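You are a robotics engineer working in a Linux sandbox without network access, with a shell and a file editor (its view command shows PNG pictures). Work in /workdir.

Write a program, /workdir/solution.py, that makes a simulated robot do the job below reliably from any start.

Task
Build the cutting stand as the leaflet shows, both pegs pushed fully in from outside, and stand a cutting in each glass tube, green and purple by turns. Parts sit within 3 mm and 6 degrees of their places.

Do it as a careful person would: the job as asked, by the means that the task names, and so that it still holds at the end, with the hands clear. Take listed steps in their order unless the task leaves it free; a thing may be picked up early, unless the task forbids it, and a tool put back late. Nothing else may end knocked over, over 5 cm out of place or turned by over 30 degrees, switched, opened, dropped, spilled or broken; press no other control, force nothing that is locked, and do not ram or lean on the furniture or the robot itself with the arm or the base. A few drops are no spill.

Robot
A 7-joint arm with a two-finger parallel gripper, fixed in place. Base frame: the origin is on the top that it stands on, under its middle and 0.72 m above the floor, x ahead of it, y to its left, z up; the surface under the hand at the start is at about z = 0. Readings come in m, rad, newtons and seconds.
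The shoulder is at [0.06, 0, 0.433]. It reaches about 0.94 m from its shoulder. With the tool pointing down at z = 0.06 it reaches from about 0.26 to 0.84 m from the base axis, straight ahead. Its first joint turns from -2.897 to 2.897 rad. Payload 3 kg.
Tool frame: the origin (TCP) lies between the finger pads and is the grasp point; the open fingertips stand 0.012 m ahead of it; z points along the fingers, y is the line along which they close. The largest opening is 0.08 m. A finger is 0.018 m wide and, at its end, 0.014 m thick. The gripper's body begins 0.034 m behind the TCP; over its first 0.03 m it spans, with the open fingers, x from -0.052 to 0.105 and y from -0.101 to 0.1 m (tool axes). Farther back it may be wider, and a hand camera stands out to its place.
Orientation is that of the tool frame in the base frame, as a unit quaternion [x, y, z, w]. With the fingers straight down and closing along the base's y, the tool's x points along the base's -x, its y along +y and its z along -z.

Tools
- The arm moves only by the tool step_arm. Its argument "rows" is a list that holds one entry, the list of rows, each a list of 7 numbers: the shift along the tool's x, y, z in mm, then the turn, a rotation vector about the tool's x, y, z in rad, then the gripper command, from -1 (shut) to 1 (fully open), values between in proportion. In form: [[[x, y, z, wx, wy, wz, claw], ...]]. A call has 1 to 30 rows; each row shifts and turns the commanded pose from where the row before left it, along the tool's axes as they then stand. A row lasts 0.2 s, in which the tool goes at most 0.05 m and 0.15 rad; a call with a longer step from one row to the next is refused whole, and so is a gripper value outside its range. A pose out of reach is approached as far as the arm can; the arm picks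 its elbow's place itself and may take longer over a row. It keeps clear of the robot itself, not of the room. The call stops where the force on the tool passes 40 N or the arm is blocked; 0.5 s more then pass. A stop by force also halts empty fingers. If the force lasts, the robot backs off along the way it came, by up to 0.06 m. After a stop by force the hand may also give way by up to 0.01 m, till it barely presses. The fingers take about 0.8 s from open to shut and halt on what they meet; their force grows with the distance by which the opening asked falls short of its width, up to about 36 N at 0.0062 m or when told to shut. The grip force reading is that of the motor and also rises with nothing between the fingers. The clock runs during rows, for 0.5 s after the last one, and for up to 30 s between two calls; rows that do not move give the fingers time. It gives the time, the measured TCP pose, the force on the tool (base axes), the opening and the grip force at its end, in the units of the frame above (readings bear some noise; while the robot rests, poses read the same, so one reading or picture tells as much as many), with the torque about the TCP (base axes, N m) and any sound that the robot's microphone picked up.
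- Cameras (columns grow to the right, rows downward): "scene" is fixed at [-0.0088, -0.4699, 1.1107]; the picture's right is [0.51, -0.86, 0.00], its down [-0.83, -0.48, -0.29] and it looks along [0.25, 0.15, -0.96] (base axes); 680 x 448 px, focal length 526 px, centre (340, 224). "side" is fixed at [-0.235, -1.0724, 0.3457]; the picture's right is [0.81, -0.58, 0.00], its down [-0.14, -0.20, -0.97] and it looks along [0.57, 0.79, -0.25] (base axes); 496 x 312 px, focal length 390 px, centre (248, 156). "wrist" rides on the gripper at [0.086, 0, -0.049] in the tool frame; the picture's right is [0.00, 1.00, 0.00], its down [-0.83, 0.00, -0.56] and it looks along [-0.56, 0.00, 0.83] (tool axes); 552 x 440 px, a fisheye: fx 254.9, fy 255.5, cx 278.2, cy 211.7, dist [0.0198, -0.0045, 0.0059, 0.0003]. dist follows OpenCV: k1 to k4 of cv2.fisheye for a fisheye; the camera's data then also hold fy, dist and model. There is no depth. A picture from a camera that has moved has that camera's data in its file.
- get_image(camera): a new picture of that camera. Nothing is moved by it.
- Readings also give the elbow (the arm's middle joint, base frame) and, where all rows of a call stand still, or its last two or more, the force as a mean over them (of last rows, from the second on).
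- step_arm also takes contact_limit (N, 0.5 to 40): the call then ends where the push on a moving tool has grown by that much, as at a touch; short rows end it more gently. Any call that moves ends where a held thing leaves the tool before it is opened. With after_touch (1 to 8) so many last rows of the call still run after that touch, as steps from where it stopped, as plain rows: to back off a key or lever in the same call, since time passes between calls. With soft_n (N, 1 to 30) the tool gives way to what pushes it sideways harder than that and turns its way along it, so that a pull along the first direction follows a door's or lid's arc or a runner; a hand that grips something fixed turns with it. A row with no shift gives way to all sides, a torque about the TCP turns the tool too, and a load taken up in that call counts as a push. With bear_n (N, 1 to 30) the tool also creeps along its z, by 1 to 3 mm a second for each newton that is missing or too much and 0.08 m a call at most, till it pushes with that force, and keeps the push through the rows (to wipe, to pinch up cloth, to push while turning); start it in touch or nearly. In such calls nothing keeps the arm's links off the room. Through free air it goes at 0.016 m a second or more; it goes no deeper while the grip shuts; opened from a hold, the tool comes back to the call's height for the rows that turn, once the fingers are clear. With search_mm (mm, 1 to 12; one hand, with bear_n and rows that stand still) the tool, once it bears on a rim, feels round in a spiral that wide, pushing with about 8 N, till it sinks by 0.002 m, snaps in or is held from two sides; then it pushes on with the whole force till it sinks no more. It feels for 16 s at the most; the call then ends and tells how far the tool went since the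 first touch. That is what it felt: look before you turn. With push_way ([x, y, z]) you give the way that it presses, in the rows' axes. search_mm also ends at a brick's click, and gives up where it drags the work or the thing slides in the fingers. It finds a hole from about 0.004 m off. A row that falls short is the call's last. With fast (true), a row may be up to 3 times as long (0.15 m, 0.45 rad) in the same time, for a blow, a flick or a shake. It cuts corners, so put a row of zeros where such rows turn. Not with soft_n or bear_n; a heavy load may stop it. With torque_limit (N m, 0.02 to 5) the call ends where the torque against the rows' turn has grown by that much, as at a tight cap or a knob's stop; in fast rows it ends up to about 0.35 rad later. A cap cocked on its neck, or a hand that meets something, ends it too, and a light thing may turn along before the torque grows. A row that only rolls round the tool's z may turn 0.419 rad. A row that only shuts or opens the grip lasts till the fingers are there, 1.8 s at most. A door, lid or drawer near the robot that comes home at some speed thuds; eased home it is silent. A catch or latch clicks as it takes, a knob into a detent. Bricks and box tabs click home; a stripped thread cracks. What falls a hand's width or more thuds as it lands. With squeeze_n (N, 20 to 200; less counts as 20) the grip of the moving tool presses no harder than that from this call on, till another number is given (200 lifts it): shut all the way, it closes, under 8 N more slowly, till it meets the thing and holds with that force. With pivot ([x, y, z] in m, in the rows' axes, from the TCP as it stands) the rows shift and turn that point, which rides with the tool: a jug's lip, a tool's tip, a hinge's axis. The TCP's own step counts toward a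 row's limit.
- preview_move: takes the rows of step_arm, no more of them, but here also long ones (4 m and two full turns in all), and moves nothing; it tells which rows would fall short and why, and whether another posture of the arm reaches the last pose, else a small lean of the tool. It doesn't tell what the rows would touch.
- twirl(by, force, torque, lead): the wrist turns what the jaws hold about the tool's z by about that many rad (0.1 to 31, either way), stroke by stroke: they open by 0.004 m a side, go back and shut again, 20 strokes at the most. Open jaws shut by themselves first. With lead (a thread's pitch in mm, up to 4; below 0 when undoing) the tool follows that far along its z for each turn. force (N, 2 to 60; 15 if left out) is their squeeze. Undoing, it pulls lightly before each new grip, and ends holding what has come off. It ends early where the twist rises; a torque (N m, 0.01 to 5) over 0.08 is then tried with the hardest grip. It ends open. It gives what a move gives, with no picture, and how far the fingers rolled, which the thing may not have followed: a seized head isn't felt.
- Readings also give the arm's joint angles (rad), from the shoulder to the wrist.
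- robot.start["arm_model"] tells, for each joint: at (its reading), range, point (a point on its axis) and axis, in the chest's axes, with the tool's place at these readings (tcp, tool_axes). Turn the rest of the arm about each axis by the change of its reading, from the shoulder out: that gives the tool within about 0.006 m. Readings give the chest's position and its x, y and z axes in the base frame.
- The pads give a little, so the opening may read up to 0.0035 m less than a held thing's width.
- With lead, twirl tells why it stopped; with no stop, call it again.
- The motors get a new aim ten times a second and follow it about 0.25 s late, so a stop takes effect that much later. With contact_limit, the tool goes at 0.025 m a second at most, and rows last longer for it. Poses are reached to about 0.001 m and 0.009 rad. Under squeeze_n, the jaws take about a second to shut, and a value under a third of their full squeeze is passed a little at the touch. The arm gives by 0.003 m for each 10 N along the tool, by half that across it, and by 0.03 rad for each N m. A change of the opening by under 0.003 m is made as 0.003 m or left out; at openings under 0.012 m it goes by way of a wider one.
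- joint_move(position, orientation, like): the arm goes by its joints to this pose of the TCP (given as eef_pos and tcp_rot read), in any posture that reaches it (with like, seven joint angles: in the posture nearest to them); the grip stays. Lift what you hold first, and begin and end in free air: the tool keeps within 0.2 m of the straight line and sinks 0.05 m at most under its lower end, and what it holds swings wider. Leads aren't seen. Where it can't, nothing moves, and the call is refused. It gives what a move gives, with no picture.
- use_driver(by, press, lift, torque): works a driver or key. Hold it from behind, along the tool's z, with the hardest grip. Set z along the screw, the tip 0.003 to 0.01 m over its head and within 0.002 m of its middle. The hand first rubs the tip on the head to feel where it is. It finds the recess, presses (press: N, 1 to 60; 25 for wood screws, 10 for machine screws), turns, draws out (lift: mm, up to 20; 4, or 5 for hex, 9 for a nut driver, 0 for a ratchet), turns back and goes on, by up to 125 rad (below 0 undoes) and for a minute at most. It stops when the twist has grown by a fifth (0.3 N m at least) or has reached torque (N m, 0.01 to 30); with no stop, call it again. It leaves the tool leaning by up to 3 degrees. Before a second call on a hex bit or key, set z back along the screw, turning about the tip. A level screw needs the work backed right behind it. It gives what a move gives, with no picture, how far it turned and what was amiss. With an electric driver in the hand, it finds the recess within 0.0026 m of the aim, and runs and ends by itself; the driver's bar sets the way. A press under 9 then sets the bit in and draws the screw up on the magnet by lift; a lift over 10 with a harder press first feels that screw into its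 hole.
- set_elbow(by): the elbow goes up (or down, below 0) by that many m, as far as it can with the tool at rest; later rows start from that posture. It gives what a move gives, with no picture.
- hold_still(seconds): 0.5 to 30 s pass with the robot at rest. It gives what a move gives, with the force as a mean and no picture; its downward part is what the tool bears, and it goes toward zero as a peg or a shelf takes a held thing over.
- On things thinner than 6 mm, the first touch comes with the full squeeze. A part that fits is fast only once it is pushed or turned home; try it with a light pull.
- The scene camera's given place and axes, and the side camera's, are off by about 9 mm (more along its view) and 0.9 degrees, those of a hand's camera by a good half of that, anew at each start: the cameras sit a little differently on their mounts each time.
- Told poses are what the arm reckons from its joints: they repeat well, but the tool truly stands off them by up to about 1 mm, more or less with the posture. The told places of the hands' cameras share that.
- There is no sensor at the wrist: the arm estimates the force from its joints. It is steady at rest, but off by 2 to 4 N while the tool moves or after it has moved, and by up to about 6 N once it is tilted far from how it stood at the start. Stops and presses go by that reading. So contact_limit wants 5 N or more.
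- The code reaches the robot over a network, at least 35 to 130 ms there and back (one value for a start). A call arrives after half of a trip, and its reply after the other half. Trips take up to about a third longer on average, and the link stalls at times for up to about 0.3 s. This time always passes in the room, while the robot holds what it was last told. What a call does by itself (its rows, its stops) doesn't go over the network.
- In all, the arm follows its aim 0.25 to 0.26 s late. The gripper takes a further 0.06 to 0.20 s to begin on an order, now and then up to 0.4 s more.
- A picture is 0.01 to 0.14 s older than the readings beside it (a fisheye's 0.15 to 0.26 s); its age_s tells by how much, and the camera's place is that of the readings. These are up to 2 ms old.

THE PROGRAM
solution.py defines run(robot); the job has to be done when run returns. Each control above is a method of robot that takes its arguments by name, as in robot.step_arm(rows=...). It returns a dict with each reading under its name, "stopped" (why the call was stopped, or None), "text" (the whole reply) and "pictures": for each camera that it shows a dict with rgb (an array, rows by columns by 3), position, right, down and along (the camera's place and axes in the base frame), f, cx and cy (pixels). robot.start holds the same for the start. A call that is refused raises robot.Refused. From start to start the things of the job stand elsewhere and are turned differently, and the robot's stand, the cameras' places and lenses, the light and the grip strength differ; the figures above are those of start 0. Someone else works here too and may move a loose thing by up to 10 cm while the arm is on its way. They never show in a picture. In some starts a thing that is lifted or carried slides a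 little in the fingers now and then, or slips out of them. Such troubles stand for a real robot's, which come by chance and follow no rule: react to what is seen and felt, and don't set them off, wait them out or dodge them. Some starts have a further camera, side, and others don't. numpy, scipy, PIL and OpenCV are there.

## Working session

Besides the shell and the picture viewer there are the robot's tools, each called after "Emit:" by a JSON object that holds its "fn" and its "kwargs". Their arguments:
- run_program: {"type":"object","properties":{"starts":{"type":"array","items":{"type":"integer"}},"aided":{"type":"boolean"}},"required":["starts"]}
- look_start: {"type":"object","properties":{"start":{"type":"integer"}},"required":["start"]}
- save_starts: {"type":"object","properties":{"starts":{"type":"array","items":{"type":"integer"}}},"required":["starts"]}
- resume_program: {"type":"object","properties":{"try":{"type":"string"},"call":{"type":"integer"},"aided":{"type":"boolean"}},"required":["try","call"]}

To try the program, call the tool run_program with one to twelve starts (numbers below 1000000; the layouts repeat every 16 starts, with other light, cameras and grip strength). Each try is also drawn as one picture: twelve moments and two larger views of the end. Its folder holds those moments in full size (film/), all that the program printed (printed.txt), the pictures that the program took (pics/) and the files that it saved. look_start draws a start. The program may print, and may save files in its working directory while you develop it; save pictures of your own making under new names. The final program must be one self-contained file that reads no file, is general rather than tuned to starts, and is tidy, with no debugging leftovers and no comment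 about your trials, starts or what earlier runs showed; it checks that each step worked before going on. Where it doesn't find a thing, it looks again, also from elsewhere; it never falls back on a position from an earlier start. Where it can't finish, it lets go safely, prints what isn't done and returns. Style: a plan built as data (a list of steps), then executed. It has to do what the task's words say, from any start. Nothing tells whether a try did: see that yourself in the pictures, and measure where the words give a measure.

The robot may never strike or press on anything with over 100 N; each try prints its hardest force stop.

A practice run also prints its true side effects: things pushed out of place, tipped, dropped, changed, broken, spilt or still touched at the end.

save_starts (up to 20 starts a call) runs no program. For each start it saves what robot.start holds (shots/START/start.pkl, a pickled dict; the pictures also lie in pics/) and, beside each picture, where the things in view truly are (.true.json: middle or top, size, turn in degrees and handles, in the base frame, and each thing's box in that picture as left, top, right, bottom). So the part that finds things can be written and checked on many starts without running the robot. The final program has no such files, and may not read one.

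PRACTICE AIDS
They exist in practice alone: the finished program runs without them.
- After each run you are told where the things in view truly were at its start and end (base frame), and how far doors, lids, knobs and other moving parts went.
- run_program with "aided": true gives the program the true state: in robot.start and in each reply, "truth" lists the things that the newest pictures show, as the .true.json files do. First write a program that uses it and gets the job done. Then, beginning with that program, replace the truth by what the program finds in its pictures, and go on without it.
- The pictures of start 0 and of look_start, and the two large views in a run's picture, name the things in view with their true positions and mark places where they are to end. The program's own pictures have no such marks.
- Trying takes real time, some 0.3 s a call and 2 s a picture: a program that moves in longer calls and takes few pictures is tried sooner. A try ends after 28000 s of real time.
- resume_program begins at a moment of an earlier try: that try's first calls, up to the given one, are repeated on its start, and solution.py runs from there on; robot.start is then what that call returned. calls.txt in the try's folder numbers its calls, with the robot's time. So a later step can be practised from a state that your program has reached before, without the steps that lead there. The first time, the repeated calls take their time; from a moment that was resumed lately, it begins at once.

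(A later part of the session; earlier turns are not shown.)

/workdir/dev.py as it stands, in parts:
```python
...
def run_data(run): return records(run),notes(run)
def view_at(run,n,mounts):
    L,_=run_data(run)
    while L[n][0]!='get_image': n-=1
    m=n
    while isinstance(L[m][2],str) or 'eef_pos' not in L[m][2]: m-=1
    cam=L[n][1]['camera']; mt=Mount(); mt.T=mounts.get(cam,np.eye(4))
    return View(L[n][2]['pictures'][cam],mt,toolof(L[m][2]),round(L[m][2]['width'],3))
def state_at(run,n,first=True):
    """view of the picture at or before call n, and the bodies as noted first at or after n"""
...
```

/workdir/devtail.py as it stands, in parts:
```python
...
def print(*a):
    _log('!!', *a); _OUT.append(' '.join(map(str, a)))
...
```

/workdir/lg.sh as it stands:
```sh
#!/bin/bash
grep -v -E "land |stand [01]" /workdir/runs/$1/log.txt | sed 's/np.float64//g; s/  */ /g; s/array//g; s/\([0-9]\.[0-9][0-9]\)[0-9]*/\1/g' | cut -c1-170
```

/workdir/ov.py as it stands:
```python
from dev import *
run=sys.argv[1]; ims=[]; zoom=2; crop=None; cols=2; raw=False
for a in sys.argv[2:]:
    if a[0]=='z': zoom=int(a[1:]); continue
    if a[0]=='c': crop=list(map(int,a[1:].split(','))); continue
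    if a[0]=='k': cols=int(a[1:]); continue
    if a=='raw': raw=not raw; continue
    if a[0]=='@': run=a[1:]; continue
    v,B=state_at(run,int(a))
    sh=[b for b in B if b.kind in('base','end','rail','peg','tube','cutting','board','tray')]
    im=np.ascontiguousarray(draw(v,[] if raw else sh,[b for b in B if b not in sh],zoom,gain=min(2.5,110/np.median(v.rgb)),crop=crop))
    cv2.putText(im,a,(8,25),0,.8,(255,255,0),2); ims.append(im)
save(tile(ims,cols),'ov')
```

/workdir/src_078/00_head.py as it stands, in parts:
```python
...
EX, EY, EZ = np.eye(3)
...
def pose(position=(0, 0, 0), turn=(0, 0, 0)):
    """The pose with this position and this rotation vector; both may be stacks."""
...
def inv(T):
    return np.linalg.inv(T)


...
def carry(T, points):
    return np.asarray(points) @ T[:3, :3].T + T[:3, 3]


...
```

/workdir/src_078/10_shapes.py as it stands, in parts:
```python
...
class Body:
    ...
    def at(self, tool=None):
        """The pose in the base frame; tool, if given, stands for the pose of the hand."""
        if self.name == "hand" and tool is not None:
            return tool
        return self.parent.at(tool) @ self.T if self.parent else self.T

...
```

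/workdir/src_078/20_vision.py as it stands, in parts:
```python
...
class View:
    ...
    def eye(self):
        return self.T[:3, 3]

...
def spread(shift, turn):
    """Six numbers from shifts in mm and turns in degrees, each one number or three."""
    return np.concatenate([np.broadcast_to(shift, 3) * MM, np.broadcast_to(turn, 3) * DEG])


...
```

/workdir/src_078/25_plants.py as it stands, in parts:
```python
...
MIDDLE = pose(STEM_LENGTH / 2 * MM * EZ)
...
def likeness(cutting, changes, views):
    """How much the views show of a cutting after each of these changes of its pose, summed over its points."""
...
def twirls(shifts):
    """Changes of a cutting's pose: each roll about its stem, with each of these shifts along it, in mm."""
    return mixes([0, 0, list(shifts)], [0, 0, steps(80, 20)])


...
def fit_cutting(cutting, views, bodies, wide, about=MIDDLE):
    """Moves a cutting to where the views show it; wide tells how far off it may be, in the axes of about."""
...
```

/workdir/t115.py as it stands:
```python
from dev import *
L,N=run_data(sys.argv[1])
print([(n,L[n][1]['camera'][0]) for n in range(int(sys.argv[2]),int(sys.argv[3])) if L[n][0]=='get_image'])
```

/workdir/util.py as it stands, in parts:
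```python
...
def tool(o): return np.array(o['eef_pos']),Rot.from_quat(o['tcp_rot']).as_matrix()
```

View /workdir/v/ov.png

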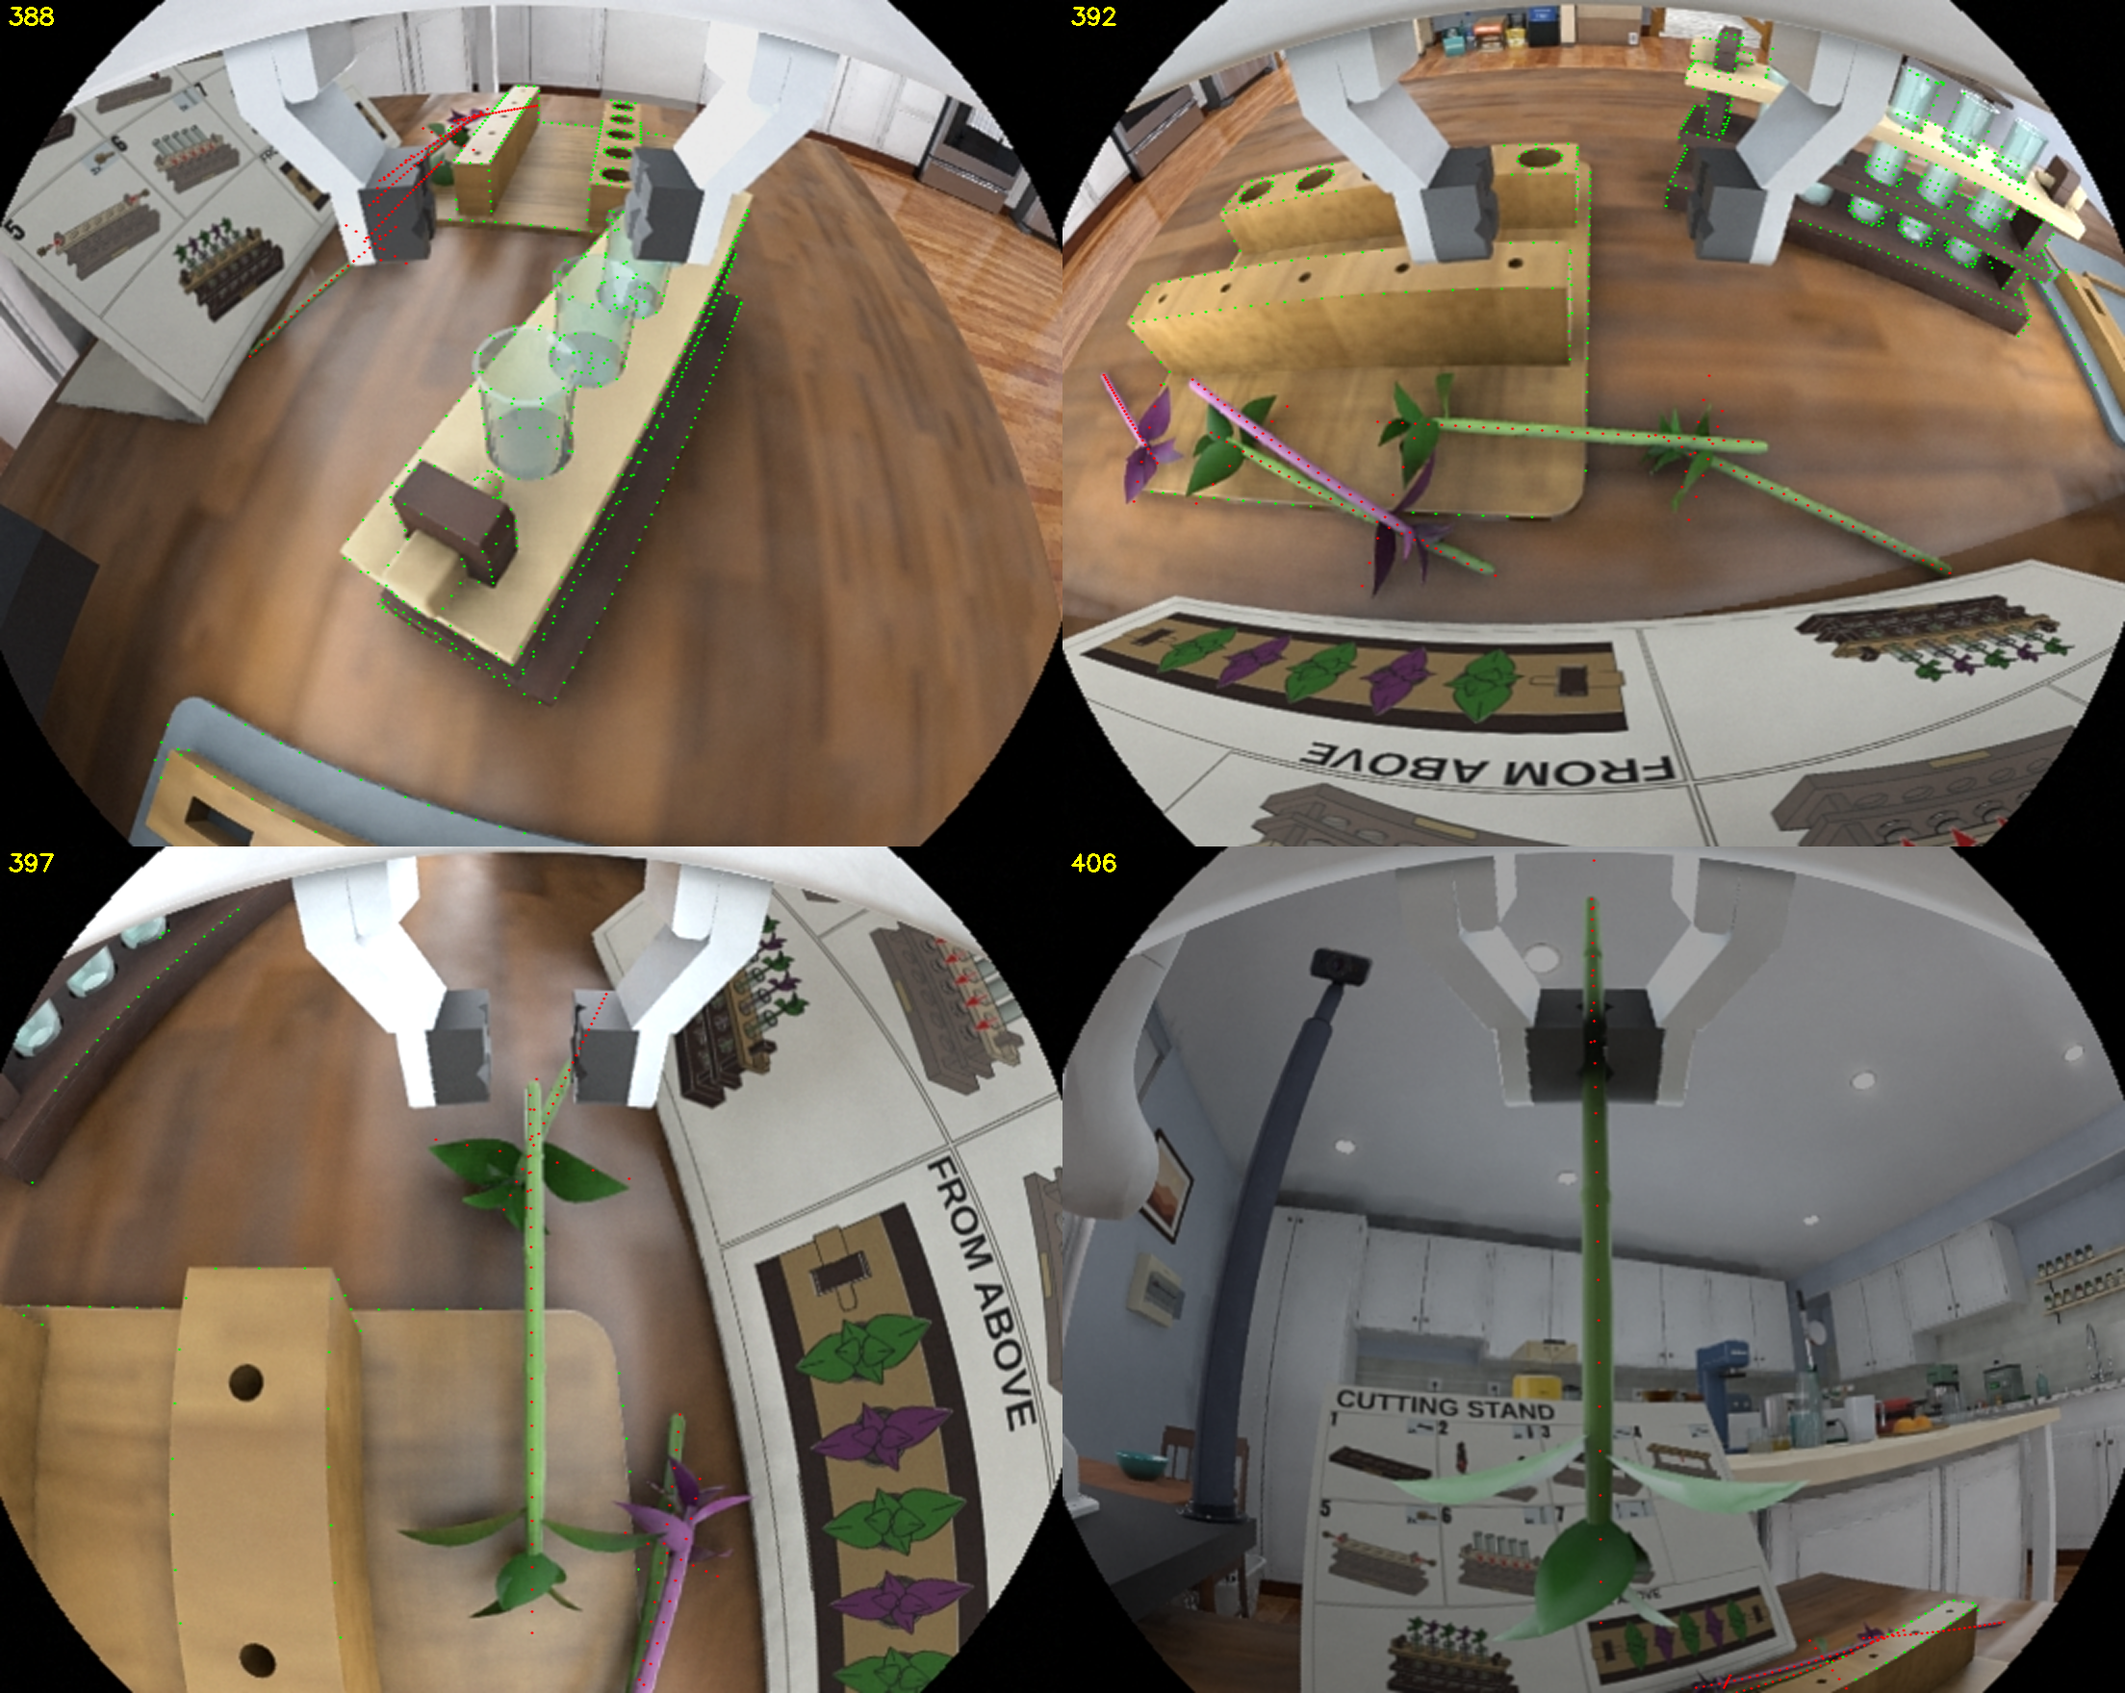

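```bash
cd /workdir && ls runs/*/rec.pkl | wc -l; ls runs/*/rec.pkl | cut -d/ -f2 | cut -c1-3 | uniq -c; df -h /workdir | tail -1; ls v/*.pkl | grep -v survey; cat src/50_grips.py | sed -n 60,135p
```

```text
68
      2 005
      7 006
      7 007
      1 008
      1 009
      1 010
      1 011
      1 012
      1 014
      5 016
      7 017
      1 019
      1 020
      4 021
      3 022
      3 023
      2 025
      2 026
      1 027
      1 029
      1 032
      1 033
      1 034
      1 077
     12 078
/dev/vda        252G  6.1G   76G   8% /
v/cut0.pkl
v/cut1.pkl
v/cut10.pkl
v/cut11.pkl
v/cut12.pkl
v/cut13.pkl
v/cut14.pkl
v/cut15.pkl
v/cut2.pkl
v/cut3.pkl
v/cut4.pkl
v/cut5.pkl
v/cut6.pkl
v/cut7.pkl
v/cut8.pkl
v/cut9.pkl
v/girth.pkl
v/hover078.pkl
v/jm.pkl
v/spy_054_start20000.pkl
v/spy_054_start20001.pkl
v/spy_054_start20004.pkl
v/spy_054_start20006.pkl
v/spy_054_start20011.pkl
v/spy_054_start20013.pkl
v/spy_054_start20018.pkl
v/spy_054_start20021.pkl
v/spy_054_start20023.pkl
v/spy_054_start20028.pkl
v/spy_054_start20030.pkl
v/spy_054_start20031.pkl
v/spy_063_start20027.pkl
v/spy_063_start20032.pkl
v/spy_063_start20034.pkl
v/spy_063_start20035.pkl
v/spy_063_start20037.pkl
v/spy_063_start20039.pkl
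v/spy_063_start20040.pkl
v/spy_063_start20041.pkl
v/spy_063_start20042.pkl
v/spy_063_start20044.pkl
v/spy_063_start20045.pkl
v/spy_063_start20046.pkl
v/spy_068_start30000.pkl
v/spy_068_start30001.pkl
v/spy_068_start30002.pkl
v/spy_068_start30003.pkl
v/spy_068_start30004.pkl
v/spy_068_start30005.pkl
v/spy_068_start30006.pkl
v/spy_068_start30007.pkl
v/spy_068_start30008.pkl
v/spy_068_start30009.pkl
v/spy_068_start30010.pkl
v/spy_068_start30011.pkl
v/spy_069_start30012.pkl
v/spy_069_start30013.pkl
v/spy_069_start30014.pkl
v/spy_069_start30015.pkl
v/spy_069_start30016.pkl
v/spy_069_start30017.pkl
v/spy_069_start30018.pkl
v/spy_069_start30019.pkl
v/spy_069_start30020.pkl
v/spy_069_start30021.pkl
v/spy_069_start30022.pkl
v/spy_069_start30023.pkl
v/swings.pkl
    else:
        for yaw, tilt in itertools.product(range(0, 180, 15), steps(90, 15)):
            found += grips_at((0, 0, TUBE_LENGTH - 13), heading(yaw * DEG), tilt, 2 * TUBE_RADIUS, 0)
    found = [grip._replace(cost=grip.cost + poor_sight(kind, grip)) for grip in found]
    if kind == "rail":
        found += [grip._replace(T=pose(turn=np.pi * EX) @ grip.T) for grip in found]
    return found


def skewed_grips(part):
    """Grips that are set a little askew and open less widely, for a part in a tight spot."""
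    usual, draw = [grip for grip in grips(part.kind) if (part.at() @ grip.T)[2, 2] < -0.2], np.random.default_rng(0)
    offsets = draw.uniform(-1, 1, (16000, 6)) * spread([2, 3, 1.5], [15, 7, 15]) - spread([0, 0, 1.5], 0)
    changes, skews = pose(offsets[:, :3], offsets[:, 3:]), np.hypot(offsets[:, 3], offsets[:, 5])
    return [Grip(grip.T @ change, grip.width, grip.width + spare, grip.cost + 3 * skew + (skew * grip.width / 0.006) ** 4)
            for grip, change, skew, spare in zip(itertools.cycle(usual), changes, skews, draw.choice([0.006, 0.01], len(skews)))]


def stem_tools(cutting, ways):
    """Poses of the tool in a cutting's axes. Each way gives, in mm and degrees: the height on the stem, the roll round
    it from straight above, the tilt towards the leaves, the skew, how far the fingers reach under the stem, and a turn.
    """
    height, roll, tilt, skew, under, turn = np.asarray(ways, float).T
    down = frame((0, 0, 0), EZ, 0.01 * EX - cutting.at()[2, :3])
    x = -6 * np.clip(tilt / 15, -1, 1)
    z = (fingertip(tilt) - under + x * np.sin(tilt * DEG)) / np.cos(tilt * DEG)
    return (down @ pose(np.outer(height * MM, EZ), np.outer(roll * DEG, EZ)) @ frame((0, 0, 0), EX, EZ)
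            @ turned(skew * DEG) @ pose(turn=np.outer(tilt * DEG, EY)) @ pose(-MM * np.column_stack([x, 0 * x, z]))
            @ turned(np.pi * (turn > 0)))


def stem_grips(cutting):
    """Firm grips on a cutting's stem, with which it can be stood in a tube."""
    lying = abs(cutting.at()[2, 2]) < 0.7
    ways = np.array(list(itertools.product((116, 106, 94, 80), steps(16, 4) if lying else range(0, 360, 15),
                                           range(-60, 16, 15), [0], (4.5, 7, 10) if lying else [10], (0, 1))))
    costs = (116 - ways[:, 0]) / 30 + lying * np.abs(ways[:, 1]) / 20 + 0.12 * (10 - ways[:, 4])
    tools = stem_tools(cutting, ways)
    costs += 2 * ((tools @ CAMERA)[:, 2, 3] > LEAF_AT * MM) + (ways[:, 2] + 30).clip(0) / 20    # where the cut end won't show
    return [Grip(T, 2 * STEM_RADIUS * MM, 0.016, cost) for T, cost in zip(tools, costs)]


def stem_room(cutting, room, ways):
    """For ways to grip a cutting, the least of the room round the hand, the spare reach and the depth of the grip."""
    tools = cutting.at() @ stem_tools(cutting, ways)
    spare = np.minimum(0.3 * spare_reach(tools) - MM, (ways[:, 4] - 0.7) * MM)
    near = spare > -0.008
    if near.any():
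        gaps = room.gaps(tools[near], hand_shape(SCANT_OPENING), 0.012) + 0.004 * (room.kinds == "cutting")
        spare[near] = np.minimum(spare[near], gaps.min(1) + 0.3 * MM)
    return np.where(near, spare.clip(-0.008), -0.008) + 0.1 * spare


def scant_grips(cutting, room, least):
    """The grips on a cutting in a tight spot that find the most room, and this much at least; they serve to move it."""
    draw, found = np.random.default_rng(0), []
    high, low = np.array([118, 35, 45, 5, 6, 1]), np.array([8, -35, -60, -5, 0.7, -1])
    ways = draw.uniform(low, high, (5000, 6))
    for scale in 0.1 * 0.68 ** np.arange(9):
        spare = stem_room(cutting, room, ways)
        order = np.argsort(-spare - 1e-5 * ways[:, 0])[:50]
        found += [Grip(T @ pose(0.7 * min(margin, 0.003) * EZ), 2 * STEM_RADIUS * MM, SCANT_OPENING, 12 - 2 * margin / MM)
                  for T, margin in zip(stem_tools(cutting, ways[order]), spare[order]) if margin > max(least, 0)]
        ways = np.clip(np.repeat(ways[order], 12, 0) + scale * (high - low) * draw.normal(size=(600, 6)), low, high)
    return found


def pinched(kind, T, grip):
    """The pose in the tool's axes that a part at T takes as the pads close on it."""
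    across = T[1, :3]
    if kind in ("tube", "cutting"):
        normal = T[:3, :3] @ unit(across * [1, 1, 0])
    else:
        normal = T[:3, :3] @ np.round(across)
    T = pose(turn=np.cross(normal, EY)) @ T
    return moved(T, -EY * carry(T, np.zeros(3) if kind == "cutting" else grip.T[:3, 3]))
```

```bash
cd /workdir && cat src/70_bench.py
```

```text
# ---------------------------------------------------------------- what stands where

FLAT = spread([8, 8, 0.8], [0.25, 0.25, 4])     # a thing that lies on the table, its place roughly known
MOUNT_SPREAD = spread([5, 5, 9], 0.8)
GOOD_MATCH = 0.74
Sighting = collections.namedtuple("Sighting", "quality view body T points pixels")
CUTTINGS = {"green": 3, "purple": 2}
BOARD_AREA = ((-190, 190), (-40, 300), 20)      # mm; where the cuttings are looked for first
# The ways in which a kind of part may rest on a level surface.
RESTS = {"end": [spot(0, 0, TENON), spot(0, 0, 5.9) @ pose(turn=np.pi / 2 * EY)], "rail": [spot(0, 0, RAIL_THICK / 2)],
         "peg": [spot(0, 0, 6.9)], "tube": [np.eye(4), spot(0, 0, TUBE_RADIUS) @ pose(turn=np.pi / 2 * EY)]}


def in_axes(T, wide):
    """A spread, as seen from the axes T."""
    return np.sqrt(wide.reshape(2, 3) ** 2 @ T[:3, :3] ** 2).ravel()


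def middle_of(body):
    return placed(body.at()[None], body.shape)[0].mean(0)


class Bench:
    """The things on the table as far as they are known, and ways to look at them and to get about among them."""

    def __init__(self, arm):
        self.arm = arm
        self.table, self.mounting = Body("table", table_shape()), Body("mounting", mounting_shape())
        self.bodies = [self.table, self.mounting]
        self.board, self.tray = Body("board", board_shape()), Body("tray", tray_shape())
        self.base, self.leaflet = Body("base", base_shape()), Body("leaflet", leaflet_shape())
        self.parts = [Body("lower rail", rail_shape(40.6), spot(0, 0, 20), self.tray, "rail"),
                      Body("top rail", rail_shape(28.8), spot(0, 87, 20), self.tray, "rail")]
        self.parts += [Body("end", end_shape(), spot(x, -90, 26, 90), self.tray) for x in (5, 85)]
        self.parts += [Body("peg", peg_shape(), spot(x, -92.5, 15, 90), self.tray) for x in (-112, -67)]
        self.parts += [Body("tube", tube_shape(), spot(x, 0, SHEET), self.board) for x in RACK_HOLES]
        self.counter = Body("counter", counter_shape(), parent=self.board)
        self.rests = {self.board: np.eye(4), self.tray: np.eye(4), self.base: spot(0, 0, BASE_TOP), self.leaflet: LEAFLET_LEAN}
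        self.sightings = []
        self.tried = []         # poses of the tool at which taking a part has failed
        self.unreached = []     # postures that the arm has found no way to
        self.haunts = {}        # for each lost thing, a block round the place where it may be

    def group(self, body):
        """A body with all that ride on it."""
        return [body] + [b for b in self.parts if b is not body and body in b.chain()]

    def held(self):
        return [body for body in self.bodies if body.parent is self.arm.hand]

    def room(self, without=()):
        return Room([body for body in self.bodies if body.parent is not self.arm.hand and body not in without], self.unreached)

    def loads(self):
        return [(self.arm.hand.shape, np.eye(4))] + [(body.shape, body.T) for body in self.held()]

    def air(self):
        """The room for quick moves: it also spares the places where lost things may be."""
        return Room([body for body in (*self.bodies, *self.haunts.values()) if body.parent is not self.arm.hand], self.unreached)

    def go(self, q):
        """Takes the arm to a posture through free air."""
        arm, barred = self.arm, []
        for _ in range(6):
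            route = self.air().route(arm.q, q, self.loads(), barred)
            if route is None:
                break
            for stop, straight in route:
                start = arm.q
                if not (arm.glide([forward(stop)[0]], touch=12) if straight else arm.swing(stop)):
                    break
            else:
                return
            if arm.stopped and self.held() and arm.width < arm.opening + 0.0007:
                raise Trouble("the part in the hand was lost on the way")
            if arm.stopped:
                arm.glide([forward((arm.q + start) / 2)[0]], touch=15)
                raise Trouble("the arm met something on its way")
            barred.append(np.array([start, stop]))
        self.unreached.append(q)
        raise Trouble("no free way for the arm")

    def vantage(self, points, distance, taken=(), floor=0.0, steep=1.0, facing=None, stem=None):
        """A posture from which the hand's camera sees these points, from another side than the views taken.

        floor is the tool's least height; facing is the normal of a plane that shouldn't be seen edge-on; stem is the
        direction of a line that is best seen square-on.
        """
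        centre, lens = points.mean(0), self.arm.first["wrist"]
        sides = [EZ] + [np.cos(up * DEG) * heading(round_ * DEG) + np.sin(up * DEG) * EZ
                        for up in (75, 60, 45, 30) for round_ in range(0, 360, 30)]
        options = list(itertools.product(sides, (1, 0.75, 1.35), np.arange(8) * 45 * DEG))
        side, scale, roll = (np.array(column) for column in zip(*options))
        cameras = np.array([frame(centre + s * k * distance, -s, np.cross(s, EX + 0.01 * EY)) for s, k, _ in options])
        tools = cameras @ turned(roll) @ inv(CAMERA)
        cost = 2 * np.abs(np.log(scale)) + steep * np.arccos(side[:, 2]) ** 2
        if facing is not None:
            cost += 5 * (np.abs(side @ facing) < 0.24)
        for view in taken:
            cost += 3 * np.exp((side @ unit(view.eye - centre) - 1) / 0.12) + 0.3 * tools[:, :3, 0] @ view.tool[:3, 0]
        if stem is not None:
            cost += 4 * (side @ stem) ** 2
            for view in taken:
                cost += 4 * (unit(np.cross(side, stem)) @ unit(np.cross(view.eye - centre, stem))) ** 4
        room, loads = self.air(), self.loads()
        able = np.nonzero((spare_reach(tools) > 0) & (tools[:, 2, 3] > floor))[0]
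        able = able[room.load_gap(tools[able], loads) > SWING_MARGIN]
        least, best = np.inf, None
        for index in able[np.argsort(cost[able])][:260]:
            if cost[index] > least:
                break
            total = cost[index] + 6 * (1 - lens.imagined(tools[index]).shows(points, self.bodies).mean())
            if total < least:
                effort, path = room.posture_path([tools[index]], loads, self.arm.q)
                if total + 0.6 * effort < least:
                    least, best = total + 0.6 * effort, path[0]
        if best is None:
            raise Trouble("no place to look from")
        return best

    def look_at(self, points, *wishes, **more):
        self.go(self.vantage(points, *wishes, **more))
        return self.arm.look()

    @staticmethod
    def patch(T, x, y, z):
        """A grid of points in a body's axes, given by their ranges in mm."""
        return carry(T, np.array(list(itertools.product(np.linspace(*x, 5), np.linspace(*y, 4), [z]))) * MM)

    @staticmethod
    def outline(body):
        """Points on and just over a body."""
        corners = np.array(list(itertools.product((-1, 1), repeat=3)))
        points = np.concatenate([block[:3] + corners * (block[3:] + MM) for block in body.shape.blocks])
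        if body.kind == "cutting":
            points = np.concatenate([SPINE[::2], LEAVES[::4]])
        return carry(body.at(), points)

    # ------------------------------------------------------------ the first survey

    def spy(self, body, views, centre, reach, yaws, cell, least=GOOD_MATCH):
        """Looks for a large thing with its riders in each of the views, and notes where it shows in them."""
        members = [b for b in self.group(body) if b.kind not in ("peg", "tube", "cutting")]
        others = [b for b in self.bodies if b not in members]
        place, pieces, sightings = body.T, len(body.shape.points), []
        grace = 0.08 * (body is self.base and len(members) > 3)     # much of a built stand lies in shade or behind glass
        for view in views:
            options = []
            for T in [place] + [T for _, T in scan(members, [self.rests[body]], centre, reach, yaws, [view], cell, 3)]:
                if any(gap(T, b.T)[0] < 0.17 for b in (self.board, self.tray, self.base) if b in others):
                    continue
                body.T = T
                found = fit([view], [(body, T, spread(8, [1, 1, 4]))], others + members, (5, 3, 2))
                match = pooled({member: found[member] for member in members})
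                quality = match.share * match.count / (match.count + 0.04 * pieces + 1) + grace * (T is place)
                if quality > least - grace and match.count > 0.35 * pieces:
                    points = thinned(np.concatenate([view.edges(b, others + members)[:, 2] for b in members]), 16)
                    options.append(Sighting(quality, view, body, self.levelled(body), carry(inv(body.T), points), view.project(points)))
            if options:
                sightings.append(max(options, key=lambda sighting: sighting.quality))
                place = max(sightings, key=lambda sighting: sighting.quality).T
        body.T = place
        self.sightings += sightings
        return bool(sightings)

    def levelled(self, body):
        """The pose in which a large thing would rest exactly."""
        T = turned(yaw_of(body.T)) @ self.rests[body]
        T[:2, 3] = body.T[:2, 3]
        return T

    def calibrate(self, views):
        """Sets the cameras' mounts and the large things' places so that they agree with the sightings and the views."""
        sightings = [seen for seen in self.sightings if np.less(gap(seen.T, seen.body.T), (0.04, 15 * DEG)).all()]
        mounts = list(dict.fromkeys(seen.view.mount for seen in sightings))
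        large = {body: self.levelled(body) for body in self.rests}

        def misses(x):
            for mount, (shift, turn) in zip(mounts, x[3 * len(large):].reshape(-1, 2, 3) * MOUNT_SPREAD.reshape(2, 3)):
                mount.T = pose(shift, turn)
            for (body, T), (dx, dy, yaw) in zip(large.items(), 0.03 * x.reshape(-1, 3)):
                body.T = turned(yaw) @ T
                body.T[:3, 3] = T[:3, 3] + [dx, dy, 0]
            return np.concatenate([(seen.view.project(carry(seen.body.T, seen.points)) - seen.pixels).ravel()
                                   for seen in sightings] + [x])

        misses(least_squares(misses, np.zeros(3 * len(large) + 6 * len(mounts)), loss="soft_l1", max_nfev=40).x)
        free = [(b, self.levelled(b), spread(4, 1) if b is self.leaflet else FLAT) for b in large]
        return fit(views, free + [(mount, np.eye(4), MOUNT_SPREAD) for mount in mounts], self.bodies, (4, 3, 2, 2))

    def find_layout(self):
        """Finds the board, the tray, the base and the leaflet roughly, from high above."""
        arm, scene = self.arm, self.arm.first["scene"]
        middle = scene.on_level(scene.centre, 0)
        if arm.T[2, 3] < 0.35:
            arm.glide([moved(arm.T, (0.36 - arm.T[2, 3]) * EZ)], 0.1)
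        ceiling = Body("unknown", Shape(opaque=False).solid([-2000, -2000, 0], [2000, 2000, 290]))
        ceiling.T = frame(SHOULDER * [1, 1, 0], EZ, middle - SHOULDER) @ spot(2130, 0, 0)
        self.bodies.append(ceiling)
        places = [middle + 0.25 * heading(angle * DEG) * (angle > 0) for angle in (0, 360, 120, 240, 60, 180, 300)]
        views, taken = [scene], []
        for place in places:
            taken.append(self.look_at(self.patch(pose(place), (-200, 200), (-200, 200), 0), 0.52, taken[-1:], 0.33, 3))
            views = views[len(taken) > 1:] + [taken[-1], arm.look("scene")]
            least = GOOD_MATCH - 0.02 * min(len(taken) - 1, 4)      # a blurred picture of a dark thing matches less well
            for body in (self.board, self.tray, self.base):
                if body not in self.bodies and self.spy(body, views, middle, 0.65, np.arange(120) * 3 * DEG, 0.004, least):
                    self.bodies += self.group(body)
            if self.board in self.bodies and self.leaflet not in self.bodies:
                behind, yaws = carry(self.board.T, [-0.28, 0.25, 0]), yaw_of(self.board.T) + steps(24, 2) * DEG
                if self.spy(self.leaflet, views + taken[:-1], behind, 0.26, yaws, 0.004, least):
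                    self.bodies.append(self.leaflet)
            missing = [body.name for body in self.rests if body not in self.bodies]
            if not missing:
                self.bodies[self.bodies.index(ceiling)] = self.counter
                return taken
            views = views[:1] if len(taken) == 1 else []
        raise Trouble("not found: " + ", ".join(missing))

    def survey(self):
        """Measures where everything stands, and with that how the cameras truly sit."""
        views = self.find_layout()
        tour = [(self.tray, ((-130, 130), (-110, 110), 25), 0.27, 2), (self.base, ((-135, 135), (-40, 40), 1), 0.26, 1),
                (self.board, BOARD_AREA, 0.36, 4)]
        for body, area, distance, count in tour:
            taken, facing = [], body.T[:3, 1] if body is self.board else None
            for _ in range(count):
                taken.append(self.look_at(self.patch(body.T, *area), distance, taken, 0.2, 1, facing))
                self.spy(body, taken[-1:], body.T[:3, 3], 0.13, yaw_of(body.T) + steps(30, 1.5) * DEG, 0.002)
            views += taken
        self.calibrate(views + [self.arm.look("scene")])
        self.counter.ride(None)
        if self.base.T[:2, 0] @ self.base.T[:2, 3] < 0:
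            self.base.T = self.base.T @ turned(np.pi)
        self.find_plants(views[-5:])

    def find_plants(self, views):
        """Finds the cuttings on and around the board, with further views if some don't show in these."""
        centre, racked = carry(self.board.T, [0, 0.13, 0.05]), [self.board.T @ spot(x, 115, SHEET) for x in RACK_HOLES]
        area = self.patch(self.board.T, *BOARD_AREA)
        for colour, count in CUTTINGS.items():
            found = find_cuttings(colour, views, self.bodies, centre, 0.42, racked)
            with contextlib.suppress(Trouble):
                for _ in range(3):
                    if len(found) < count:
                        views = views[1:] + [self.look_at(area, 0.4, views, 0.24, 0.5, self.board.T[:3, 1])]
                        found = max(find_cuttings(colour, views, self.bodies, centre, 0.42, racked), found, key=len)
            for cutting in found[:count]:
                self.bodies.append(cutting)
                x, y, _ = carry(inv(self.board.T), middle_of(cutting))
                cutting.ride(self.board if max(abs(x), abs(y - 0.065)) < 0.13 else None)
            self.parts += found[:count] + [Body(f"{colour} cutting", cutting_shape(), self.board.T, None, "cutting", colour)
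                                           for _ in range(count - len(found))]

    # ------------------------------------------------------------ things that have moved

    def suspect(self, body, stray):
        """Keeps quick moves away from where a thing may be: up to stray (mm) from its last place."""
        axes = turned(yaw_of(body.at()))
        points = carry(inv(axes), np.concatenate([self.outline(member) for member in self.group(body)])) / MM
        self.haunts[body] = Body("haunt", Shape().solid(points.min(0) - [stray, stray, 500], points.max(0) + [stray, stray, 0]), axes)

    def lose(self, body):
        """Notes that a thing isn't where it was thought to be."""
        if body.parent not in (self.tray, self.board):
            body.ride(None)
        gone = self.group(body)
        self.bodies = [other for other in self.bodies if other not in gone]

    def twin(self, body):
        """Whether a body stands in the place of another one of its kind."""
        return any(other.kind == body.kind and other is not body and np.linalg.norm(middle_of(other) - middle_of(body)) < 0.012
                   for other in self.bodies)

    def spy_part(self, part, views, centre, reach):
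        """Looks for a rigid part in the views; tells whether it was found. A tube may have dropped into a hole."""
        last, bodies, glass = part.T, self.bodies + [part], part.kind == "tube"
        rests = [moved(rest, level * MM * EZ) for rest in RESTS[part.kind] for level in (0, SHEET, 15, BASE_TOP)]
        yaws = np.arange(0, 360, 3 if part.kind == "rail" else 7.5) * DEG
        holes = [self.board.T @ spot(x, 0, SHEET) for x in RACK_HOLES] + [self.base.T @ spot(x, 0, -CUP_DEPTH) for x in HOLES]
        best, place = GOOD_MATCH - 0.12, None
        for T in [last] + holes * glass + [T for _, T in scan([part], rests, centre, reach, yaws, views, reach / 90, 12)]:
            part.T = T
            match = fit(views, [(part, T, in_axes(T, spread([3, 3, 4], 5)))], bodies, (6, 4, 3, 2, 2))[part]
            quality = match.share * match.count / (match.count + 0.06 * len(part.shape.points) + 2)
            if glass:
                buried = ball_gaps(middle_of(part)[None, None], np.zeros(1), self.room().blocks).min() < 0.002
                quality += np.clip(3 * veil(part, views, bodies) - 0.2, -0.4, 0.2) - buried
            note("  candidate", part.name, round(quality, 2), match, show(part.T))  # dev
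            if quality > best and not self.twin(part):
                best, place = quality, part.T
        part.T = last if place is None else place
        for T in holes[:len(RACK_HOLES)] * (glass and place is not None):
            if np.linalg.norm(middle_of(part) - carry(T, TUBE_LENGTH / 2 * MM * EZ)) < 0.012:
                part.parent, part.T = self.board, inv(self.board.T) @ T
        return place is not None

    def spy_cutting(self, cutting, views, centre, reach):
        """Looks for a cutting in the views; tells whether it was found."""
        last = cutting.T
        for found in find_cuttings(cutting.colour, views, self.bodies, centre, reach + 0.09, [last]):
            cutting.T = found.T
            if not self.twin(cutting):
                return True
        cutting.T = last
        return False

    def locate(self, body):
        """Looks for a thing where it was last, and then farther and farther from there; tells whether it was found."""
        last = middle_of(body) * [1, 1, 0]
        areas = [(last, 0.15), (last, 0.3)] + [(last + 0.33 * heading(angle * DEG), 0.2) for angle in range(0, 360, 60)]
        for centre, reach in areas[:2] if body in self.rests else areas:
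            views, area = [], self.patch(pose(centre), (-800 * reach, 800 * reach), (-800 * reach, 800 * reach), 20)
            with contextlib.suppress(Trouble):
                for _ in range(4 if body.kind == "cutting" else 2):
                    views.append(self.look_at(area, 0.14 + 0.8 * reach, views, 0.2))
            if len(views) < 2:
                continue
            if body in self.rests:
                found = self.spy(body, views, centre, reach, yaw_of(body.T) + steps(88, 2) * DEG, 0.003)
            else:
                found = (self.spy_cutting if body.kind == "cutting" else self.spy_part)(body, views, centre, reach)
            note("search", body.name, found, show(body.T))  # dev
            if found:
                return True
        return False

    def moved_along(self, part):
        """Looks whether the tray or the board that a lost part was on has moved; if not, the part counts as loose."""
        carrier, place, last = part.parent, part.T, part.parent.T
        part.ride(None)
        self.suspect(carrier, 60)
        self.locate(carrier)
        del self.haunts[carrier]
        distance, angle = gap(last, carrier.T)
        if distance > 0.005 or angle > 2.5 * DEG:
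            part.parent, part.T = carrier, place
        else:
            carrier.T = last
        return part.parent is not None

    def search(self, body):
        """Tries to find a lost thing again; tells whether it was found."""
        found = body.parent and self.moved_along(body) or self.locate(body)
        if found:
            self.haunts.pop(body, None)
            self.bodies += self.group(body)
        return found
```

```bash
cd /workdir && grep -n "STEM_LENGTH\|LEAF_AT" src/00_head.py src/10_shapes.py; cat > t116.py <<'E'
"""flip margins at recognise and at held"""
from dev import *
FLIPS=MIDDLE@pose(turn=np.pi*EX)@inv(MIDDLE)@twirls(range(-40,41,4))
I=np.eye(4)[None]
def margin(c,views,B):
    T=c.T; a=likeness(c,I,views)[0]
    c.T=T@FLIPS[likeness(c,FLIPS,views).argmax()]
    b0=likeness(c,I,views)[0]
    fit_cutting(c,views,B,spread([1.2,1.2,2],[1.5,1.5,10])); b=likeness(c,I,views)[0]; c.T=T
    return a/len(views),b0/len(views),b/len(views)
for f in sorted(glob.glob('runs/078*/log.txt')):
    run=f.split('/')[1]; L,N=run_data(run); out=[]
    for i,(n,t,st) in enumerate(N):
        if t=='width':
            nx=[x for x in N[i+1:] if x[1].strip()=='held'][:1]
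            if not nx: continue
            k=[j for j,b in enumerate(nx[0][2]['bodies']) if b[5]=='hand' and b[1]=='cutting']
            if not k: continue
            v,B=state_at(run,n); tool=st['tool']
            c=min((b for b in B if b.kind=='cutting'),key=lambda b:np.linalg.norm(carry(inv(b.at()),tool[:3,3])[:2]))
            pics=[m for m in range(n) if L[m][0]=='get_image' and L[m][1]['camera']=='wrist'][-3:]
            views=[view_at(run,m,st['mounts']) for m in pics]
            r2=margin(c,views[:2],B); r=margin(c,views,B)
            v,B=state_at(run,nx[0][0]); c=[b for b in B if b.par=='hand'][0]
            h=margin(c,[v],B)
            out.append(f'{n}: {r2[2]-r2[0]:.1f} {r[2]-r[0]:.1f} ({r[0]:.0f}) held {h[1]-h[0]:.1f}')
    print(run[9:],' | '.join(out))
E
./py t116.py
```

```text
src/10_shapes.py:148:STEM_LENGTH, STEM_RADIUS, LEAF_AT = 157.0, 2.5, 130.0
src/10_shapes.py:208:    s = Shape(opaque=False).solid([-STEM_RADIUS, -STEM_RADIUS, 0], [STEM_RADIUS, STEM_RADIUS, LEAF_AT])
src/10_shapes.py:209:    s.solid([-10, -22, LEAF_AT], [10, 22, LEAF_AT + 12]).solid([-4, -34, LEAF_AT + 5], [4, 34, LEAF_AT + 12])
src/10_shapes.py:210:    return s.solid([-16, -10, LEAF_AT + 13], [16, 10, STEM_LENGTH])
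20000 457: -10.7 -11.1 (36) held -7.1 | 500: -12.4 -11.1 (49) held -6.2 | 541: -11.7 -12.9 (40) held 1.8 | 580: -14.2 -14.5 (51) held -8.4 | 617: -12.4 -9.7 (35) held -2.5
30007 402: -12.5 -14.0 (39) held -7.6 | 441: -11.1 -9.3 (33) held -6.1 | 481: -13.3 -13.6 (53) held -10.4 | 519: -10.6 -12.0 (51) held -17.3 | 555: -11.4 -12.8 (49) held -0.0 | 596: -9.4 -10.0 (50) held -8.7
30012 384: -2.0 -4.0 (45) held 8.4 | 436: -9.4 -11.7 (46) held -0.9 | 475: -12.9 -14.9 (52) held -3.1 | 515: -11.3 -10.5 (47) held -0.9 | 571: -12.1 -14.2 (52) held -0.2 | 612: -13.1 -14.0 (54) held -4.3 | 676: -12.7 -12.0 (52) held 1.1
30028 400: 9.7 8.6 (40) held 4.9 | 449: -13.8 -13.0 (53) held -2.7 | 486: -14.3 -15.9 (54) held 1.2 | 525: -11.1 -10.5 (48) held -12.8 | 563: -10.3 -11.7 (50) held -3.0 | 602: -12.4 -13.2 (54) held -1.6 | 639: -13.2 -13.2 (53) held 0.3 | 675: -14.2 -11.3 (52) held -6.8
30036 403: -5.9 -3.2 (31) held -4.9 | 442: -11.0 -13.2 (51) held -4.2 | 482: -11.2 -13.1 (40) held 2.6 | 519: -12.1 -11.4 (37) held -7.0 | 555: -10.2 -13.3 (50) held -3.9
30038 346: -11.5 -10.6 (34) held -1.3 | 412: -12.5 -10.4 (44) held -15.3 | 447: -12.8 -13.8 (52) held -1.0 | 487: -11.1 -12.8 (52) held -10.7 | 525: -6.0 -7.5 (48) held -4.8 | 563: -15.1 -14.7 (50) held -3.6 | 599: -13.2 -13.9 (51) held -6.1 | 648: -13.5 -12.6 (51) held 0.5 | 684: -15.4 -14.4 (54) held 1.9
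30039 396: -10.5 -9.7 (34) held -8.7 | 434: -5.1 -5.8 (31) held -10.1 | 472: -12.8 -12.9 (53) held -9.3 | 510: -13.7 -12.0 (51) held -14.4 | 546: -13.9 -14.8 (53) held -1.4 | 588: -11.0 -12.1 (51) held -9.5
30044 404: 8.0 7.8 (43) held 4.9 | 458: -12.8 -13.6 (52) held -2.7 | 512: 14.9 14.6 (40) held 5.1 | 571: -12.7 -13.0 (52) held -2.7 | 608: -13.8 -14.5 (54) held -3.5 | 663: -12.4 -12.4 (52) held 0.0 | 699: -13.8 -14.4 (54) held -1.5 | 738: -14.2 -15.8 (54) held -5.4
30045 356: -12.8 -15.0 (43) held -1.0 | 390: -13.3 -14.3 (51) held -13.8 | 427: -11.4 -12.2 (49) held 0.0 | 467: -12.0 -13.4 (52) held -4.2 | 501: -10.7 -10.5 (30) held -11.8 | 536: -8.4 -8.7 (45) held -11.8 | 572: -11.2 -13.4 (50) held -6.6
30046 337: -14.0 -8.9 (36) held -3.5 | 375: -11.6 -9.8 (34) held -11.1 | 412: -12.6 -13.8 (52) held -7.5 | 453: -8.1 -10.1 (38) held 4.3 | 491: -6.2 -6.5 (45) held -10.0 | 527: -12.8 -14.4 (52) held -6.5 | 566: -15.2 -14.1 (52) held -1.0 | 605: -13.9 -10.7 (51) held -2.7
30047 474: -12.0 -11.4 (52) held -5.1 | 514: -10.0 -8.6 (29) held -3.8 | 556: -14.0 -10.3 (50) held -8.8 | 596: 0.0 -0.4 (0) held -8.7 | 631: -6.0 -6.7 (42) held -8.7 | 669: -12.1 -13.3 (51) held -5.5 | 725: -15.4 -11.1 (51) held 0.7
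30048 483: -7.6 -9.2 (35) held -3.5 | 545: -7.3 -5.8 (30) held -2.0 | 588: -11.8 -11.3 (48) held -10.1 | 654: -7.1 -5.6 (29) held -7.3 | 692: -14.0 -14.9 (48) held -1.2 | 747: -10.3 -11.8 (47) held -7.0 | 816: -12.8 -13.9 (50) held 1.3
```

```bash
cd /workdir && ./py t115.py 078_start30012 365 396; ./lg.sh 078_start30012 | awk -F'[][]' '$2>=366 && $2<=396' | head -30;  ./py ov.py 078_start30012 373 376 381 391 z2 k2
```

```text
[(370, 'w'), (374, 'w'), (377, 'w'), (381, 'w'), (391, 'w'), (394, 'w'), (395, 's')]
 [366] STOP row 2: it sank and bears again, or is held from two sides; the commanded pose is now the measured one F=[0.1, -0.2, 1.2]
[366] short 27.40
 [367] STOP row 2: it sank and bears again, or is held from two sides; the commanded pose is now the measured one F=[1.0, -1.7, 0.9]
[367] short -5.60
[370] sight tube Match(share=0.57, count=20) [-0.23 -0.15 0.05 0.16 -0.37 -0. ]
[370] === step green cutting in tube 1 t 691.8 cpu 93
[370] take green cutting True ((5.2), ([ 9.74, -4.3 , 105.22, -180. , 60. , -23.83]))
[377] recognise green cutting Match(share=(0.89), count=46) [-3.42 -0.14 1.02 -0.35 3.2 2.22]
[377] take green cutting True ((4.6), ([ 7.32, -3.57, 103.77, 180. , 60. , -26. ]))
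[381] recognise green cutting Match(share=(0.90), count=43) [-3.22 -0.34 -3.52 0.26 2.32 12.41]
[384] width 0.00 squeeze 11.0 off [ 0.08 -0.17 -0.52 0.11 0.13 0.12]
 [387] REFUSED joint_move: it found no way there; nothing moved
[391] held 0.82 38 [ 0.92 0.86 1.47 1.98 -3.5 1.35]
[392] gate 83.83 tip 0 [0. 0. 0.]
[394] held 0.79 39 [ 0.93 0.32 1.36 0.07 -2.89 0.22]
[394] before [ 0.79 -1.08 -0.19]
```

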